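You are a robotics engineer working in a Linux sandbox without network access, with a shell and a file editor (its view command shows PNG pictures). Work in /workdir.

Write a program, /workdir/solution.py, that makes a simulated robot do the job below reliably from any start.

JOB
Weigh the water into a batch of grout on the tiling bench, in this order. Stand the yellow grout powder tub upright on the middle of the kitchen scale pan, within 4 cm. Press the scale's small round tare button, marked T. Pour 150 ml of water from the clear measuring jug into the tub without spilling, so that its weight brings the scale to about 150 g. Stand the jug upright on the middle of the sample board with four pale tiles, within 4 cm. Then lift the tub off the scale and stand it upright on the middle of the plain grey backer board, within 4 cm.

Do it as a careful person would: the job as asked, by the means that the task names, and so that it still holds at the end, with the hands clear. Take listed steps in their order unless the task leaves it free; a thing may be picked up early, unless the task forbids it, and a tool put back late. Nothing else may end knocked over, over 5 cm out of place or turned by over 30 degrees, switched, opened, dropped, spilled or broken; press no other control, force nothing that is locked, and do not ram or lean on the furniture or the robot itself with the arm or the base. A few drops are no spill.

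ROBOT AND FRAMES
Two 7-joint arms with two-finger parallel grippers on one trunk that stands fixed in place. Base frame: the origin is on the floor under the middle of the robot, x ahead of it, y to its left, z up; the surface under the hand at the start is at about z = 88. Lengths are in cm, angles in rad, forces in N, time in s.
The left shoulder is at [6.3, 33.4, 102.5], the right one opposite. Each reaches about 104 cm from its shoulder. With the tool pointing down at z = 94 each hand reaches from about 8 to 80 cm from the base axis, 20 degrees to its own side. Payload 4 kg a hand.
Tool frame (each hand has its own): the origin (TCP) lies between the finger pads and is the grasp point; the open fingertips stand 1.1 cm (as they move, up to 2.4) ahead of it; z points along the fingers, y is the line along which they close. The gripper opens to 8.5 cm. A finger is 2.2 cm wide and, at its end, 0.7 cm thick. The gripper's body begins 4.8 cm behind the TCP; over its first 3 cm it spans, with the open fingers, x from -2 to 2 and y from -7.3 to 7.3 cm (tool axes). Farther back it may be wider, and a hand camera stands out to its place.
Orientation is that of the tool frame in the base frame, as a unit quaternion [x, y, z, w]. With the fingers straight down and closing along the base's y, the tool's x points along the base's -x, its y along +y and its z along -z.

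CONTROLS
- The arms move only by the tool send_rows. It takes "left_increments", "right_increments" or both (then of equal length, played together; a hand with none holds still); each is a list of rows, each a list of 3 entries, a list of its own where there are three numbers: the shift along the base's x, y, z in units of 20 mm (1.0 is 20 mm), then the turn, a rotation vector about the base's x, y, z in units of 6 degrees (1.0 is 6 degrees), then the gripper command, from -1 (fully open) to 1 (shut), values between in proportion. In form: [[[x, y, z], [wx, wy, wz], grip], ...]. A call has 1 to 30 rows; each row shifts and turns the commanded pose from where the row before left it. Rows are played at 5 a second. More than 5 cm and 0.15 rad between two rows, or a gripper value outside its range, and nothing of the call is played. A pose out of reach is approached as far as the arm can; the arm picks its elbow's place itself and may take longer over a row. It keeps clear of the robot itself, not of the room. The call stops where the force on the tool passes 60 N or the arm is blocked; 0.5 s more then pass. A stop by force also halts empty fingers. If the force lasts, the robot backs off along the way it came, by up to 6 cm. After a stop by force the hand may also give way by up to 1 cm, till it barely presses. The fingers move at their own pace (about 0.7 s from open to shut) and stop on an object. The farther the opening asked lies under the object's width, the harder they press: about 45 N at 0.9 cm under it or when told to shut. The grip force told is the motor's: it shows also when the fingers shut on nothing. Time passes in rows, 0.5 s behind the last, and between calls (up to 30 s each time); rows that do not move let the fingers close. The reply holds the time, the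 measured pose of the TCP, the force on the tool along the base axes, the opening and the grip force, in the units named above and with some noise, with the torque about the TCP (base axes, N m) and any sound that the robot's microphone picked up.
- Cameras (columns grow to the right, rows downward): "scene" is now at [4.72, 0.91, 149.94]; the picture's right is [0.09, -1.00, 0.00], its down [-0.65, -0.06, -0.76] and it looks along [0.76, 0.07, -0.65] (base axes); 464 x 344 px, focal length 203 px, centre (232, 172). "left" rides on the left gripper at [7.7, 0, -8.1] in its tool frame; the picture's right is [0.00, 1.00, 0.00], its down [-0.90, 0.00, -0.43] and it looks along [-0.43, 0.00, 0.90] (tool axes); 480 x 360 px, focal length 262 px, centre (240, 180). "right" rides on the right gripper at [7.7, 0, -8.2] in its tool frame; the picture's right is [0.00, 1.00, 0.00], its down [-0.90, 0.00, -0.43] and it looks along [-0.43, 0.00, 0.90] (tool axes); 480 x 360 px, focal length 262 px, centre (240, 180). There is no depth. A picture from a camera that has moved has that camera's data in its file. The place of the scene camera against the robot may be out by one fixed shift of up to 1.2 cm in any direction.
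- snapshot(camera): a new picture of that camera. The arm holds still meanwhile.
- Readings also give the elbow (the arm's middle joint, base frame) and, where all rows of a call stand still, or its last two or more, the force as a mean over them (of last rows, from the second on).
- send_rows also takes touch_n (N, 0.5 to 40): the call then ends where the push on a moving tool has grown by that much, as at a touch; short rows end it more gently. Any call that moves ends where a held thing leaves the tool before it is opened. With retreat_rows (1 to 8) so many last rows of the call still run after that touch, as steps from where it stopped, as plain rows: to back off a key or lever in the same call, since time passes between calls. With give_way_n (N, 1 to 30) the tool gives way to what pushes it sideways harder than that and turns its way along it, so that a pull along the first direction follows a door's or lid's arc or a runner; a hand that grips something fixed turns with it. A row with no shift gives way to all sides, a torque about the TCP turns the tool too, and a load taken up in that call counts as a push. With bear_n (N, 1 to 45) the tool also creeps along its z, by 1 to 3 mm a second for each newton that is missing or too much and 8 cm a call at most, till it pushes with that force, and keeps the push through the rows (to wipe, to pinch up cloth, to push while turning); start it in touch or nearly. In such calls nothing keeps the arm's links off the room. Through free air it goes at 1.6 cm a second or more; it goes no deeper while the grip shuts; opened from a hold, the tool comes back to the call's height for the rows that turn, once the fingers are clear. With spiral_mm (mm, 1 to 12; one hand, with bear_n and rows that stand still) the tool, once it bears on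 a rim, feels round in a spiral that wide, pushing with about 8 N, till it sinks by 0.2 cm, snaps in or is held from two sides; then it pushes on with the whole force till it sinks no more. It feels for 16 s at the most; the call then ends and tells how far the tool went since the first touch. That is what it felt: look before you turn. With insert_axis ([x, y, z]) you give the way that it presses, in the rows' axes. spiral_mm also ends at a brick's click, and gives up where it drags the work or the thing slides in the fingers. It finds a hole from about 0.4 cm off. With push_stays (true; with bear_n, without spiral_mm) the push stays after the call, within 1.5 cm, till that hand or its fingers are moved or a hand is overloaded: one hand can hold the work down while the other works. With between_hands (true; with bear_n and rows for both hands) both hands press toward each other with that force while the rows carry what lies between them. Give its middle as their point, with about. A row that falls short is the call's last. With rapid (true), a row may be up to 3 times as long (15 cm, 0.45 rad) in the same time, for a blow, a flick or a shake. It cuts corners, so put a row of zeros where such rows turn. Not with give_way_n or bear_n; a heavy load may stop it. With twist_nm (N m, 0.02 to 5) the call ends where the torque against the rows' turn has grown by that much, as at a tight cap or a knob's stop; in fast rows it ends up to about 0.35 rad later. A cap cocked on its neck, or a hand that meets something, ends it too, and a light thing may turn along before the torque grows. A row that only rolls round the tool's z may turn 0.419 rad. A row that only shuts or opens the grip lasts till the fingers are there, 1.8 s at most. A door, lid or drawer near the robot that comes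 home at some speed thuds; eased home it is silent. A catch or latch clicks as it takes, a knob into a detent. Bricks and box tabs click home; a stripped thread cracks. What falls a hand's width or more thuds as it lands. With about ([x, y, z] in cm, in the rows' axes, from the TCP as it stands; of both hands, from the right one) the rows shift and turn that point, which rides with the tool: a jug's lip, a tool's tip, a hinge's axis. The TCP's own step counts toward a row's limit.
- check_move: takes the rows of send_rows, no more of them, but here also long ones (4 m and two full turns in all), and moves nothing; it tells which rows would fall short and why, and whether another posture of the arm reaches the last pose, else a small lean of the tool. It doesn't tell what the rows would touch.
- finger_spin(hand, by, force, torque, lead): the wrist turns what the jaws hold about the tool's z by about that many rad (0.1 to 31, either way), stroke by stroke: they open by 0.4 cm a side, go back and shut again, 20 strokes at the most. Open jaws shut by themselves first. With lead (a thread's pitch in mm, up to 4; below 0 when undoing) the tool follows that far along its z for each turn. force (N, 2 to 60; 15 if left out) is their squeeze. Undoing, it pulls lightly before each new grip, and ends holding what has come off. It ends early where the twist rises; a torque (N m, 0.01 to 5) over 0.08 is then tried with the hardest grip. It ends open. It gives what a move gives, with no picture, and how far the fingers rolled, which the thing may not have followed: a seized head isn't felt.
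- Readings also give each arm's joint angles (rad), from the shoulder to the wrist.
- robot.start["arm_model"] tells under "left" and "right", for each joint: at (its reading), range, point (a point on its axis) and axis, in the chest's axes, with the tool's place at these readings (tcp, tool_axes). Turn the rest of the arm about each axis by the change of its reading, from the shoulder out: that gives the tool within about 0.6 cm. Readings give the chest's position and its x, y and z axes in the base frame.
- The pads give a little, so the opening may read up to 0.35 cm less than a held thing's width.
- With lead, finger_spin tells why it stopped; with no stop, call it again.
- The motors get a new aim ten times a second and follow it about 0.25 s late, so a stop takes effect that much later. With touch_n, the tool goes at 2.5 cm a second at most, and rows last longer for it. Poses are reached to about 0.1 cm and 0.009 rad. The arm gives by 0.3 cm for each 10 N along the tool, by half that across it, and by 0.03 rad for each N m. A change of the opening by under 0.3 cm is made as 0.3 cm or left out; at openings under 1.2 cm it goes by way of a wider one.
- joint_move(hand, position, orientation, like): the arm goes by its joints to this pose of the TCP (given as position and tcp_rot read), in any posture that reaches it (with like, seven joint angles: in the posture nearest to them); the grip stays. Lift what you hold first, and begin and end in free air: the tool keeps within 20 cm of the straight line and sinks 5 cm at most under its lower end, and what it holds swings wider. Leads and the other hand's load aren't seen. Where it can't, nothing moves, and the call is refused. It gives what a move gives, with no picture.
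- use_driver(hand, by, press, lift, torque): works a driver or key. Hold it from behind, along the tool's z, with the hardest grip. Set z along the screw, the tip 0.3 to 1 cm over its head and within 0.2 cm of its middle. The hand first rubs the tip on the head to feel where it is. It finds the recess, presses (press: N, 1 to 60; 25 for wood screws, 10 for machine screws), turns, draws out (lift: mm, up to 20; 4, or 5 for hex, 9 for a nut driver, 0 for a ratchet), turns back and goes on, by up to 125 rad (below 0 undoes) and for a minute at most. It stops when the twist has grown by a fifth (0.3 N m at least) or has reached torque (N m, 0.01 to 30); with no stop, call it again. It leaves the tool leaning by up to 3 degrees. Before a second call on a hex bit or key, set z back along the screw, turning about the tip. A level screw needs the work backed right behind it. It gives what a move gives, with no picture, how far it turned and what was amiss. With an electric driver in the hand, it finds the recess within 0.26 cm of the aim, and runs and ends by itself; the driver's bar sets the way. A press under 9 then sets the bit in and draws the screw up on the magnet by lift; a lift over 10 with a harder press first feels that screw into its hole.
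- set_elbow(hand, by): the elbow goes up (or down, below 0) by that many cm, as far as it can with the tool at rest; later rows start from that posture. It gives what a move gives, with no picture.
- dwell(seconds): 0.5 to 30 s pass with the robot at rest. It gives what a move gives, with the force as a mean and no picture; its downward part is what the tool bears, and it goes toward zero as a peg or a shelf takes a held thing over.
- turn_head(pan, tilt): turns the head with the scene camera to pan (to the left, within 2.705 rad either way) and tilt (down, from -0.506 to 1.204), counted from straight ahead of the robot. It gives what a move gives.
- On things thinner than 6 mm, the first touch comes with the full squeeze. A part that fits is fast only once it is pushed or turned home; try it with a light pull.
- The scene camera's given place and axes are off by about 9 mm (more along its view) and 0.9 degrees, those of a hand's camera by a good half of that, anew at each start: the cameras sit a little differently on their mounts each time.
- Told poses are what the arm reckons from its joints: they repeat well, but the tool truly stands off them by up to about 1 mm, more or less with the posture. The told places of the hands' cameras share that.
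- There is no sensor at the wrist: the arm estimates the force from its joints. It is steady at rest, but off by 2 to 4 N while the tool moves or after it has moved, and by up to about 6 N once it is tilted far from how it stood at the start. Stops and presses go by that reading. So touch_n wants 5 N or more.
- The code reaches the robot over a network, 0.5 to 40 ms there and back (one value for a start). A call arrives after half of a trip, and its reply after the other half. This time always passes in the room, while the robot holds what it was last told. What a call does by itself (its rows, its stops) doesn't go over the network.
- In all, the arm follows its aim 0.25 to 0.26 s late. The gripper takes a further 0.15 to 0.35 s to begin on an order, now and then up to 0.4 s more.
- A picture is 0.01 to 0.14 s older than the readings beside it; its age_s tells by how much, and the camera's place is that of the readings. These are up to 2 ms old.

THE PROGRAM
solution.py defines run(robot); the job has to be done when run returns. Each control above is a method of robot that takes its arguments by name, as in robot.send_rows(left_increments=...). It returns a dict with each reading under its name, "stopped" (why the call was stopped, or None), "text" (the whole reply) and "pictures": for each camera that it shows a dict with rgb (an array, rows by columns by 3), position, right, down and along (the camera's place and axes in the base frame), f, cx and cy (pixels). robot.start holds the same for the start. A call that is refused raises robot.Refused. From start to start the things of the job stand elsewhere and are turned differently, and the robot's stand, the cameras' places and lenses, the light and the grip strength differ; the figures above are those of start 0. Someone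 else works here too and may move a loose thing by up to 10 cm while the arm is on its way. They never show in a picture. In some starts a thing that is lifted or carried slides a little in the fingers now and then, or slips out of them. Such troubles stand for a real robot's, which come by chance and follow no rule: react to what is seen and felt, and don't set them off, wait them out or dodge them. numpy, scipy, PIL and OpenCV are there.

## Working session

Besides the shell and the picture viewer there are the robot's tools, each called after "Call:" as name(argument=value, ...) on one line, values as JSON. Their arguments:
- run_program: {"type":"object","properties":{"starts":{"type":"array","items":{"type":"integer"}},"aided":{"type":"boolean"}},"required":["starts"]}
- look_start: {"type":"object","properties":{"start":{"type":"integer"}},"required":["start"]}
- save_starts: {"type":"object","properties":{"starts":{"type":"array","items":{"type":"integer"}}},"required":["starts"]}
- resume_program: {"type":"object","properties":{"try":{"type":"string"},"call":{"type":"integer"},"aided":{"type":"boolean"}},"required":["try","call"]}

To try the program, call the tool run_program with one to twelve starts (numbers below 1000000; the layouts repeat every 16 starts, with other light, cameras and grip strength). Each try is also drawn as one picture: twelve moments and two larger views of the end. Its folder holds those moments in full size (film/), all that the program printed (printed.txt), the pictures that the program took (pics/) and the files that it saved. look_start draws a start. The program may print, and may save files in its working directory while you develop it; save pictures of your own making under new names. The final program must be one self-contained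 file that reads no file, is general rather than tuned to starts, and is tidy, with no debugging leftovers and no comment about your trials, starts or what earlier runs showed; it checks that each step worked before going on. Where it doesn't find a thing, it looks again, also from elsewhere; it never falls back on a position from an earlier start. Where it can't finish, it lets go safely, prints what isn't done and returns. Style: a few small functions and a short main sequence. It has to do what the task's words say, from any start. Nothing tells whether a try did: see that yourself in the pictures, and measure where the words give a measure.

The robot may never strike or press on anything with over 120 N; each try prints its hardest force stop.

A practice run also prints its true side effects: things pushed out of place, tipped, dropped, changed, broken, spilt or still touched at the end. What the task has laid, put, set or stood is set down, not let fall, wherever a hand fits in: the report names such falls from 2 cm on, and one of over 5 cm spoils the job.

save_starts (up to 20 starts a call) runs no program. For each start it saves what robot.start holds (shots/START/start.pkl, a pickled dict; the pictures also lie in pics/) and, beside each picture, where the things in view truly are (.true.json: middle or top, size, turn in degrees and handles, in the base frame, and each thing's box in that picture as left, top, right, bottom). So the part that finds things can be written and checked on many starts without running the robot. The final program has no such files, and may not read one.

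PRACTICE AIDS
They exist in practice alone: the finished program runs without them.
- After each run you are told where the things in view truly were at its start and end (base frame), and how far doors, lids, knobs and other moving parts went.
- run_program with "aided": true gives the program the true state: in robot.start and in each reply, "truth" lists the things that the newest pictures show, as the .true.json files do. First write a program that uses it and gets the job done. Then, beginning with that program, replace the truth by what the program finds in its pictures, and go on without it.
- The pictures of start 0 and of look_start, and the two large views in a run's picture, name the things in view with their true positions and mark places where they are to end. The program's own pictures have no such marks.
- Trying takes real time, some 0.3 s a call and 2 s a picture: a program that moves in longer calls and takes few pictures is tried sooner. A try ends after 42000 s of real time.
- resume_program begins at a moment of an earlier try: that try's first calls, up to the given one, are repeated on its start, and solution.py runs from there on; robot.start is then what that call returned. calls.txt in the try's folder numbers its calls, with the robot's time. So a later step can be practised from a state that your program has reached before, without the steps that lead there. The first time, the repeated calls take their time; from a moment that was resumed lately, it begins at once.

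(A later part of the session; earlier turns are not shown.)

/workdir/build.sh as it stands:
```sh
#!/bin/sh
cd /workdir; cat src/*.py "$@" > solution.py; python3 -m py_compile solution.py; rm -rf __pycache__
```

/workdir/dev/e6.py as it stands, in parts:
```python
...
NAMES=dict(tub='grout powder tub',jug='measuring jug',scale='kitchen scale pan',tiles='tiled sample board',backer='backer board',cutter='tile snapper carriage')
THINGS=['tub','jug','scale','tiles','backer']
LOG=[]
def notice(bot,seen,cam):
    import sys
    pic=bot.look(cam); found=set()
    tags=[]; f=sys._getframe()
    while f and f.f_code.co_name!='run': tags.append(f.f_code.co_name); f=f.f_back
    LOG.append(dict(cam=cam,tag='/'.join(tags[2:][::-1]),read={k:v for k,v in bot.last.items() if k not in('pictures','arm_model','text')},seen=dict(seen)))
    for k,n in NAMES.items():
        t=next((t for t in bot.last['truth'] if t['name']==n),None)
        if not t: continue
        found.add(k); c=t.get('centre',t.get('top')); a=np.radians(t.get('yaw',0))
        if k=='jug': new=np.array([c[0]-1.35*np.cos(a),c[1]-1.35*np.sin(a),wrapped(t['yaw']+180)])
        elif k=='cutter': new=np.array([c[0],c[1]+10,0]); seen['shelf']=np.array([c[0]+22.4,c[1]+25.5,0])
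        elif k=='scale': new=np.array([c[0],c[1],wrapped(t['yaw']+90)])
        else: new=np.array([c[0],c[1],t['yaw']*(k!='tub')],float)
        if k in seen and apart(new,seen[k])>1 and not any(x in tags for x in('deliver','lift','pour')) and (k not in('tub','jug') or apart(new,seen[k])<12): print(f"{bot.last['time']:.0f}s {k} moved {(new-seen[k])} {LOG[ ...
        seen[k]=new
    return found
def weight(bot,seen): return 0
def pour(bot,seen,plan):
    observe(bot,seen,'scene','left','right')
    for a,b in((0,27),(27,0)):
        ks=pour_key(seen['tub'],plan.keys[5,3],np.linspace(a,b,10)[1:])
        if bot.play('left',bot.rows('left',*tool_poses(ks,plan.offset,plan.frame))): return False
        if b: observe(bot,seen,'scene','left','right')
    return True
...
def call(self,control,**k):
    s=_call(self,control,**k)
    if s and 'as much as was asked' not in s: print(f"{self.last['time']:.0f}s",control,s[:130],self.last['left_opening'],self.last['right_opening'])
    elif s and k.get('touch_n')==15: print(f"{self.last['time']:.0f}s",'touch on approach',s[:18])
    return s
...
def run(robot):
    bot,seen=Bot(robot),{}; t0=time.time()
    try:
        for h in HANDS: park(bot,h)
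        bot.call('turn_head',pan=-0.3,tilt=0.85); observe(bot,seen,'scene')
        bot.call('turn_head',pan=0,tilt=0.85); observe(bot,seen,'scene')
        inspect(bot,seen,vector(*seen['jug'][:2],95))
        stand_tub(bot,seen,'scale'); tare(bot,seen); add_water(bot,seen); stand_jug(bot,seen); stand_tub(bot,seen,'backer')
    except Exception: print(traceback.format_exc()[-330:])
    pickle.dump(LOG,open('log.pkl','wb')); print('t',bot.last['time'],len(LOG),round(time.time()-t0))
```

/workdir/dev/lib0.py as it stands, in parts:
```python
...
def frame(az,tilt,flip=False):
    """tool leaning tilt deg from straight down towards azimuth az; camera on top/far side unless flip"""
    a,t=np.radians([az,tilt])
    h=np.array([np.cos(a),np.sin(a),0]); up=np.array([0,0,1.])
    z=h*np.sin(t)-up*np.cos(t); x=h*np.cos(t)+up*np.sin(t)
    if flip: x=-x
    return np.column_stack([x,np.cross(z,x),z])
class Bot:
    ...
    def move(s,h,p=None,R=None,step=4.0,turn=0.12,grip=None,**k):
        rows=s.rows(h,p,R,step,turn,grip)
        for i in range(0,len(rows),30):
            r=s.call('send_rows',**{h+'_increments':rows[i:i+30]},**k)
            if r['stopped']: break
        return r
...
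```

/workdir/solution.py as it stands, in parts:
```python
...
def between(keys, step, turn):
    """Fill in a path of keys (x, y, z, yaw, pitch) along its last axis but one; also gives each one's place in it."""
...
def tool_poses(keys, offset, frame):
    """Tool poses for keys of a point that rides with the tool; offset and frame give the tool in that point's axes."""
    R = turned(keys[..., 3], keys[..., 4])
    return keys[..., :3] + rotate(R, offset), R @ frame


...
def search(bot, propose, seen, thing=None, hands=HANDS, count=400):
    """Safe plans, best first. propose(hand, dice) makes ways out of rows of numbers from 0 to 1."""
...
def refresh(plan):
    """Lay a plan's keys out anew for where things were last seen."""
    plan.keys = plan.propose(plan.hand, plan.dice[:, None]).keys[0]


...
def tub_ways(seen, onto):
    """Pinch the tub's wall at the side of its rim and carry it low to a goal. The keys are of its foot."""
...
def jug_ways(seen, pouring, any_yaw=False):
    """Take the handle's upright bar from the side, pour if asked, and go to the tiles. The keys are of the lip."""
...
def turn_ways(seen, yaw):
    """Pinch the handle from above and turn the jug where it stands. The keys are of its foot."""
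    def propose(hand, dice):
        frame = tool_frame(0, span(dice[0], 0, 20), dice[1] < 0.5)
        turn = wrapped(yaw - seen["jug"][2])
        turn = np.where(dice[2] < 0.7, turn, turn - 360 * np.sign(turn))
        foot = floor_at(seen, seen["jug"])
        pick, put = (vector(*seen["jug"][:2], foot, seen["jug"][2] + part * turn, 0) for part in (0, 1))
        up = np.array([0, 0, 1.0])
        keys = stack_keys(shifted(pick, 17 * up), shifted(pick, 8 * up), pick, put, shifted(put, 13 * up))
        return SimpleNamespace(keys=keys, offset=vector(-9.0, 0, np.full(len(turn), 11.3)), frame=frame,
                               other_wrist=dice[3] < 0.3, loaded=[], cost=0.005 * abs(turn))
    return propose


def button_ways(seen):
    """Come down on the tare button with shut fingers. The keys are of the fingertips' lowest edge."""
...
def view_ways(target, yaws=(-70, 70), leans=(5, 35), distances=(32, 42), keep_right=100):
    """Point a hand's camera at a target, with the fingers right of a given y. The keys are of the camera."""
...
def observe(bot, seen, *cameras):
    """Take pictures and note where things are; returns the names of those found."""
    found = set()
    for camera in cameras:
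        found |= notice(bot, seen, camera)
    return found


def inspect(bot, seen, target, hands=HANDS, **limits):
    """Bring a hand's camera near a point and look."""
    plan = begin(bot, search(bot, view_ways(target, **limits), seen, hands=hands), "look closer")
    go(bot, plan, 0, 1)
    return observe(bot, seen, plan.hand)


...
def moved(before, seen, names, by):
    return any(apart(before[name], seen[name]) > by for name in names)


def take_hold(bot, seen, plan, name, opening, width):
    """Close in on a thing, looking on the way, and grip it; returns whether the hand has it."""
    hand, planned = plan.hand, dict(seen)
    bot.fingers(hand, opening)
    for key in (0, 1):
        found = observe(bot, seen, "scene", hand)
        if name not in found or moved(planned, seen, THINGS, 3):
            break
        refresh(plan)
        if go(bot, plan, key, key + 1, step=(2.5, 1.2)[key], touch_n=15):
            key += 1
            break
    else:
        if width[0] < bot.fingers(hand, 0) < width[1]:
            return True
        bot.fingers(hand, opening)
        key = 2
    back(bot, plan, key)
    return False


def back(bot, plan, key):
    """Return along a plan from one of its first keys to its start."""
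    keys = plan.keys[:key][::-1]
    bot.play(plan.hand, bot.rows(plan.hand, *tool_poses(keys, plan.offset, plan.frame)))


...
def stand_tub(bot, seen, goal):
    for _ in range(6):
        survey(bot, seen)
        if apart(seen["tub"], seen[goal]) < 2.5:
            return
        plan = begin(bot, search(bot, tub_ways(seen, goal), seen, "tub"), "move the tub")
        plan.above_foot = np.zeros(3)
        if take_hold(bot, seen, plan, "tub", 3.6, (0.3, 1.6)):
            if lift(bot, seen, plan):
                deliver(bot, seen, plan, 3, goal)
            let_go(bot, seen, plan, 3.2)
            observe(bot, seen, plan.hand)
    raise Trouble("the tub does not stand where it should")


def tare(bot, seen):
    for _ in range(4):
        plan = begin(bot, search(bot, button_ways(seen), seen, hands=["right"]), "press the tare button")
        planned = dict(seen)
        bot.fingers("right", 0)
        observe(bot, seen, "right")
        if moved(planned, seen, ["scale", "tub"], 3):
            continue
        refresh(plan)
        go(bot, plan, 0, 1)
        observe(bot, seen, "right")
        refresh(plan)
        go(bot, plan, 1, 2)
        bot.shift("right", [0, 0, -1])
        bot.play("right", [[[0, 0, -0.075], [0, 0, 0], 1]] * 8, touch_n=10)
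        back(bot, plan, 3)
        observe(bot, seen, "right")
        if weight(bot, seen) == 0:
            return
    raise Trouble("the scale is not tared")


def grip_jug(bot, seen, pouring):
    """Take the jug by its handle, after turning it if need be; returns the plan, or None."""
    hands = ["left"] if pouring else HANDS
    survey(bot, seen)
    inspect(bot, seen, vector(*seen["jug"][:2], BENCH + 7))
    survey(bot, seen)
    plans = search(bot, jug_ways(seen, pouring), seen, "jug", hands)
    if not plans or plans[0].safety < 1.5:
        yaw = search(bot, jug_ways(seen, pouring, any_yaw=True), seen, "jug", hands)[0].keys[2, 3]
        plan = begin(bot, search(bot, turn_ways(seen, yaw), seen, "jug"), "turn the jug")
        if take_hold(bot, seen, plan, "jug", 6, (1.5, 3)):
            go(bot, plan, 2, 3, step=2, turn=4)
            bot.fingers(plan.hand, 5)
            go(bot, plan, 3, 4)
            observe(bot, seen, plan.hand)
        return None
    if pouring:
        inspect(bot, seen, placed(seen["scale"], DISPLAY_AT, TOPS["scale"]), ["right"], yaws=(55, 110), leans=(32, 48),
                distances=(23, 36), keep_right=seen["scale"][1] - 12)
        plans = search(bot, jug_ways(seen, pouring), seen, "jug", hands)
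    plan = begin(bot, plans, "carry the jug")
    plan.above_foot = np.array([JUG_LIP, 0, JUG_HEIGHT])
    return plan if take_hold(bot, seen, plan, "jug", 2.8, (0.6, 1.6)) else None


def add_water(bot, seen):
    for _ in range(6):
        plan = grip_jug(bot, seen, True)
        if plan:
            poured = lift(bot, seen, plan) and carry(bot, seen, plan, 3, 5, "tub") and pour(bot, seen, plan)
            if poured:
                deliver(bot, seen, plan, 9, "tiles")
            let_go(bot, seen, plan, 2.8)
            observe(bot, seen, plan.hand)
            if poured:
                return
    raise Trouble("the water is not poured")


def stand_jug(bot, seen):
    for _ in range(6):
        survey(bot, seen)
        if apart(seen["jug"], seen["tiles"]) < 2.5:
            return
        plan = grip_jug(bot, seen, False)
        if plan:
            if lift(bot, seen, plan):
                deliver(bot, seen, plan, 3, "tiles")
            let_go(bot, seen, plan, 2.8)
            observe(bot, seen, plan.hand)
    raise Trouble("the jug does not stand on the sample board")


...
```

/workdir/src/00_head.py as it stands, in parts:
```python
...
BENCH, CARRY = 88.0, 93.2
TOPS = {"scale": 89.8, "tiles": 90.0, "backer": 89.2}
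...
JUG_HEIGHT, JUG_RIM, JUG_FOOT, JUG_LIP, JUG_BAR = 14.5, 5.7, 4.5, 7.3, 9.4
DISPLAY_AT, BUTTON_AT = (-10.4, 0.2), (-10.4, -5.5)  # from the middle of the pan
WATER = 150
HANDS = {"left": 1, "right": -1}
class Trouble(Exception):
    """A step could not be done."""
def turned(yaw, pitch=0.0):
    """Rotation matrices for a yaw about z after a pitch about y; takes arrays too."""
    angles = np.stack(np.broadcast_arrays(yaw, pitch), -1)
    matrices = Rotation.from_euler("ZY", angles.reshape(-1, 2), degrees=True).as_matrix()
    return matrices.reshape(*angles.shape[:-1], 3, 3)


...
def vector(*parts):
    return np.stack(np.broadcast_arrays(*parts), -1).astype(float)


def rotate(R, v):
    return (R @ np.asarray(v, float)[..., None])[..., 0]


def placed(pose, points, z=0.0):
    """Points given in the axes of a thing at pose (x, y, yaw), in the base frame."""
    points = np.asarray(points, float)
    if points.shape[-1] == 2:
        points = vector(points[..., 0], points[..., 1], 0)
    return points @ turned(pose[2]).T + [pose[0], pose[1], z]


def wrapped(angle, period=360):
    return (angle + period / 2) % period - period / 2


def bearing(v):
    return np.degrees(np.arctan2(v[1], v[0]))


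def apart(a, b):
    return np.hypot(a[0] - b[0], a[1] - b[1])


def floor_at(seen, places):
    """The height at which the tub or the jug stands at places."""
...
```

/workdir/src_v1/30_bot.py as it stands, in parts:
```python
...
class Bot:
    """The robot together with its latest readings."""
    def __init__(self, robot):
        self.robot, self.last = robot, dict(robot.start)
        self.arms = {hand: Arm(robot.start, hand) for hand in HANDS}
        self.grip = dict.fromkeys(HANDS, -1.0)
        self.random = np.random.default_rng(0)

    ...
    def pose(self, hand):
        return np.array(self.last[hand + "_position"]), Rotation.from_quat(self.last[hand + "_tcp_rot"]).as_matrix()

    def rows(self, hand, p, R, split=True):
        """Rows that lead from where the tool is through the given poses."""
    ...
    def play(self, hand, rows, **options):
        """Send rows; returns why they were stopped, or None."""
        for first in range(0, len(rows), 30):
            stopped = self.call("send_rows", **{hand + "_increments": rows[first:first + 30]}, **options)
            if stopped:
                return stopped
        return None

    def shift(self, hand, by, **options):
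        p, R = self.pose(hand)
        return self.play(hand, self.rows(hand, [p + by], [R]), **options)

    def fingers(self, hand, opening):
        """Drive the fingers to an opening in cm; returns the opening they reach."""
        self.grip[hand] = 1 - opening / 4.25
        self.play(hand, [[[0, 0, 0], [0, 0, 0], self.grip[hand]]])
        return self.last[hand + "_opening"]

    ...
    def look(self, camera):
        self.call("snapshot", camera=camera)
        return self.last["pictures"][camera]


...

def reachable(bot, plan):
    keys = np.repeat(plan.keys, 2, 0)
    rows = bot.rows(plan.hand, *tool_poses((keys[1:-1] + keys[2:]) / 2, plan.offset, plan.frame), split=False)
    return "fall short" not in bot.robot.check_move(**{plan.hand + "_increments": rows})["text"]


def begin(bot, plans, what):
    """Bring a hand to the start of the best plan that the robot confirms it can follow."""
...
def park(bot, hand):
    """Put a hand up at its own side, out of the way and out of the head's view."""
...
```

```bash
cd /workdir && cat > src/40_steps.py <<'E'
# ---------------------------------------------------------------- handling

def observe(bot, seen, *cameras):
    """Take pictures and note where things are; returns the names of those found."""
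    return set().union(*(notice(bot, seen, camera) for camera in cameras))


def inspect(bot, seen, target, hands=HANDS, **limits):
    """Bring a hand's camera near a point and look."""
    plan = begin(bot, search(bot, view_ways(target, **limits), seen, hands=hands), "look closer")
    go(bot, plan, plan.keys[:2])
    return observe(bot, seen, plan.hand)


def survey(bot, seen):
    for hand in HANDS:
        park(bot, hand)
    observe(bot, seen, "scene")


def changed(before, seen):
    """Whether something has moved too far for a plan to stay good."""
    turn = abs(wrapped(before["jug"][2] - seen["jug"][2]))
    return turn > 20 or any(apart(before[name], seen[name]) > 3 for name in THINGS)


def take_hold(bot, seen, plan, name, opening, width):
    """Close in on a thing, looking on the way, and grip it; returns whether the hand has it."""
    plan.seen, plan.opening, reached = dict(seen), opening, 0
    bot.fingers(plan.hand, opening)
    for step in (2.5, 1.2):
        if name not in observe(bot, seen, "scene", plan.hand) or changed(plan.seen, seen):
            break
        refresh(plan)
        reached += 1
        if go(bot, plan, plan.keys[reached - 1:reached + 1], step, touch_n=15):
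            break
    else:
        if width[0] < bot.fingers(plan.hand, 0) < width[1]:
            bot.held, plan.sunk = name, 0
            return True
        bot.fingers(plan.hand, opening)
    move(bot, plan, plan.keys[:reached][::-1])
    return False


def well_held(bot, seen, plan):
    """Whether the load still sits in the fingers as it was taken."""
    if bot.last[plan.hand + "_opening"] < 0.2:
        return False
    plan.sunk = sinking(bot, seen, plan)
    return plan.sunk < 1


def carry(bot, seen, plan, keys, step=2.0):
    """Carry the load in short legs; returns whether it got there well held and with nothing else moved."""
    dense = between(keys, step, 5)[0]
    for leg in np.array_split(dense, 1 + len(dense) // 5):
        if move(bot, plan, leg) or not well_held(bot, seen, plan):
            return False
        observe(bot, seen, "scene")
        if changed(plan.seen, seen):
            return False
    return True


def level_key(bot, seen, plan):
    """The nearest key of the carrying path at which the load would stand on one level."""
    keys = np.vstack([plan.keys[3], between(plan.keys[3:-3], 1, 3)[0]])
    feet = keys[:, :3] - rotate(turned(keys[:, 3]), ABOVE_FOOT[bot.held])
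    uneven = np.ptp(floor_at(seen, feet[:, None] + rotate(turned(np.arange(0, 360, 30)), [5.8, 0, 0])), axis=1)
    away = np.linalg.norm(tool_poses(keys, plan.offset, plan.frame)[0] - bot.pose(plan.hand)[0], axis=1)
    return keys[np.argmin(away + 100 * (uneven + keys[:, 4]))]


def let_go(bot, seen, plan, key=None):
    """Set the load down under a key, or at the nearest level place, open the fingers and draw back."""
    hand, name = plan.hand, bot.held
    if bot.last[hand + "_opening"] > 0.2:
        key = level_key(bot, seen, plan) if key is None else key
        foot = key[:3] - rotate(turned(key[3]), ABOVE_FOOT[name])
        put = key - [0, 0, foot[2] - floor_at(seen, foot), 0, 0]
        up = np.array([0, 0, 1.0, 0, 0])
        move(bot, plan, [key + max(0, plan.sunk - 1) * up], touch_n=20)
        if not go(bot, plan, np.array([key, put + (max(0, plan.sunk) + 1) * up]), 0.5, touch_n=20):
            go(bot, plan, np.array([put + (max(0, plan.sunk) + 1) * up, put]), 0.3, touch_n=10)
        bot.fingers(hand, min(plan.opening, 3.2))
        seen[name] = vector(*foot[:2], key[3])
    p, R = bot.pose(hand)
    turn = turned(bearing((R @ plan.frame.T)[:, 0]) - plan.keys[-3, 3])
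    bot.play(hand, bot.rows(hand, p + rotate(turn, plan.keys[-2:, :3] - plan.keys[-3, :3]), [R, R]))
    bot.held = None
    observe(bot, seen, hand)


def deliver(bot, seen, plan, first):
    """Carry the load from a key of its plan to the goal and set it down, or earlier if there is trouble."""
    arrived = first is not None and carry(bot, seen, plan, plan.keys[first:-3])
    if arrived:
        observe(bot, seen, plan.hand)
        arrived = not changed(plan.seen, seen)
    if arrived:
        refresh(plan)
    let_go(bot, seen, plan, plan.keys[-4] if arrived else None)


def lift(bot, seen, plan):
    return carry(bot, seen, plan, plan.keys[2:4], 1.4)


def grip_jug(bot, seen, pouring):
    """Take the jug by its handle; returns the plan, or None if that failed or the jug had to be turned first."""
    hands = ["left"] if pouring else HANDS
    inspect(bot, seen, vector(*seen["jug"][:2], BENCH + 7))
    survey(bot, seen)
    plans = search(bot, jug_ways(seen, pouring), seen, "jug", hands)
    if not plans or plans[0].safety < 1.5:
        turn_jug(bot, seen, search(bot, jug_ways(seen, pouring, any_yaw=True), seen, "jug", hands))
        return None
    if pouring:
        inspect(bot, seen, placed(seen["scale"], DISPLAY_AT, TOPS["scale"]), ["right"], yaws=(55, 110), leans=(32, 48),
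                distances=(23, 36), keep_right=seen["scale"][1] - 12)
        plans = search(bot, jug_ways(seen, pouring), seen, "jug", hands)
    plan = begin(bot, plans, "carry the jug")
    return plan if take_hold(bot, seen, plan, "jug", 2.8, (0.6, 1.6)) else None


def turn_jug(bot, seen, plans):
    """Turn the jug where it stands to suit the best of the plans."""
    if not plans:
        raise Trouble("found no safe way to carry the jug")
    plan = begin(bot, search(bot, turn_ways(seen, plans[0].keys[2, 3]), seen, "jug"), "turn the jug")
    if take_hold(bot, seen, plan, "jug", 6, (1.5, 3)):
        go(bot, plan, plan.keys[2:4], 2, 4)
        bot.fingers(plan.hand, 5)
        bot.held = None
        bot.shift(plan.hand, [0, 0, 13])


# ---------------------------------------------------------------- the steps

def stand_tub(bot, seen, goal):
    for _ in range(8):
        survey(bot, seen)
        if apart(seen["tub"], seen[goal]) < 2.5:
            return
        plan = begin(bot, search(bot, tub_ways(seen, goal), seen, "tub"), "move the tub")
        if take_hold(bot, seen, plan, "tub", 3.6, (0.3, 1.8)):
            deliver(bot, seen, plan, 3 if lift(bot, seen, plan) else None)
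    raise Trouble("the tub does not stand where it should")


def tare(bot, seen):
    for _ in range(4):
        plan = begin(bot, search(bot, button_ways(seen), seen, hands=["right"]), "press the tare button")
        planned = dict(seen)
        bot.fingers("right", 0)
        observe(bot, seen, "right")
        if changed(planned, seen):
            continue
        refresh(plan)
        go(bot, plan, plan.keys[:2])
        observe(bot, seen, "right")
        refresh(plan)
        go(bot, plan, plan.keys[1:3])
        bot.shift("right", [0, 0, -1])
        bot.play("right", [[[0, 0, -0.075], [0, 0, 0], 1]] * 8, touch_n=10)
        move(bot, plan, plan.keys[::-1])
        observe(bot, seen, "right")
        if weight(bot, seen) == 0:
            return
    raise Trouble("the scale is not tared")


def add_water(bot, seen):
    for _ in range(8):
        survey(bot, seen)
        plan = grip_jug(bot, seen, True)
        if plan:
            poured = lift(bot, seen, plan) and carry(bot, seen, plan, plan.keys[3:6]) and pour(bot, seen, plan)
            deliver(bot, seen, plan, 9 if poured else None)
            if poured:
                return
    raise Trouble("the water is not poured")


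def stand_jug(bot, seen):
    for _ in range(8):
        survey(bot, seen)
        if apart(seen["jug"], seen["tiles"]) < 2.5:
            return
        plan = grip_jug(bot, seen, False)
        if plan:
            deliver(bot, seen, plan, 3 if lift(bot, seen, plan) else None)
    raise Trouble("the jug does not stand on the sample board")


def run(robot):
    bot, seen = Bot(robot), {}
    bot.call("turn_head", pan=0, tilt=0.85)
    stand_tub(bot, seen, "scale")
    tare(bot, seen)
    add_water(bot, seen)
    stand_jug(bot, seen)
    stand_tub(bot, seen, "backer")
E
python - <<'E'
s=open('src/30_bot.py').read()
a=s.index('def go('); b=s.index('def reachable')
s=s[:a]+'''def move(bot, plan, keys, **options):
    """Send a plan's hand through keys; returns why it was stopped, or None."""
    poses = tool_poses(np.reshape(keys, (-1, 5)), plan.offset, plan.frame) if len(keys) else ([], [])
    return bot.play(plan.hand, bot.rows(plan.hand, *poses), **options)


def go(bot, plan, keys, step=3.0, turn=6.0, **options):
    """Follow keys from the first on, in rows of a given shift and turn at most."""
    return move(bot, plan, between(keys, step, turn)[0], **options)


'''+s[b:]
s=s.replace('''        self.grip = dict.fromkeys(HANDS, -1.0)
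''','''        self.grip, self.held = dict.fromkeys(HANDS, -1.0), None
''')
open('src/30_bot.py','w').write(s)
h=open('src/00_head.py').read().replace('WATER = 150','ABOVE_FOOT = {"tub": (0, 0, 0), "jug": (JUG_LIP, 0, JUG_HEIGHT)}  # the points that the keys of a plan move\nWATER = 150'); open('src/00_head.py','w').write(h)
e=open('dev/e6.py').read()
e=e.replace('''def notice(bot,seen,cam):
    import sys
    pic=bot.look(cam); found=set()
''','''def rec(bot,seen,cam,**extra):
    import sys
    pic=bot.look(cam)
''').replace('''seen=dict(seen)))
    for k,n in NAMES.items():
''','''seen=dict(seen),held=bot.held,**extra))
    return tags
def sinking(bot,seen,plan):
    rec(bot,seen,plan.hand,offset=plan.offset,frame=plan.frame); t=next((t for t in bot.last['truth'] if t['name']==NAMES[bot.held]),None)
    if not t: print('held not seen'); return 0
    p,R=bot.pose(plan.hand); R0=R@plan.frame.T
    c=p-R0@plan.offset-R0@ABOVE_FOOT[bot.held]+R0@([0,0,6] if bot.held=='tub' else [-1.35,0,7.25])
    d=t['centre']-c; LOG[-1]['d']=d; sunk=-d[2]-(0.4 if bot.held=='jug' else 0.1)
    if sunk>0.5 or len(LOG)<16 and 'lift' in LOG[-1]['tag']: print(f"{bot.last['time']:.0f}s {bot.held} sunk {R0.T@d} tilt {t['tilt']} op {bot.last[plan.hand+'_opening']} f {bot.last[plan.hand+'_grasp_force']:.0f} {LOG[-1]['tag'][-34:]}")
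    return sunk
def notice(bot,seen,cam):
    tags=rec(bot,seen,cam); found=set()
    for k,n in NAMES.items():
        if k==bot.held: continue
''').replace(" and not any(x in tags for x in('deliver','lift','pour')) and (k not in('tub','jug') or apart(new,seen[k])<12)","")
e=e.replace("if b: observe(bot,seen,'scene','left','right')","if b: observe(bot,seen,'scene','right'); sinking(bot,seen,plan)").replace("observe(bot,seen,'scene','left','right')","observe(bot,seen,'left','right')")
open('dev/e6.py','w').write(e)
E
./build.sh dev/e6.py && python -c "import ast;ast.parse(open('solution.py').read())"
```

```text
(no output)
```

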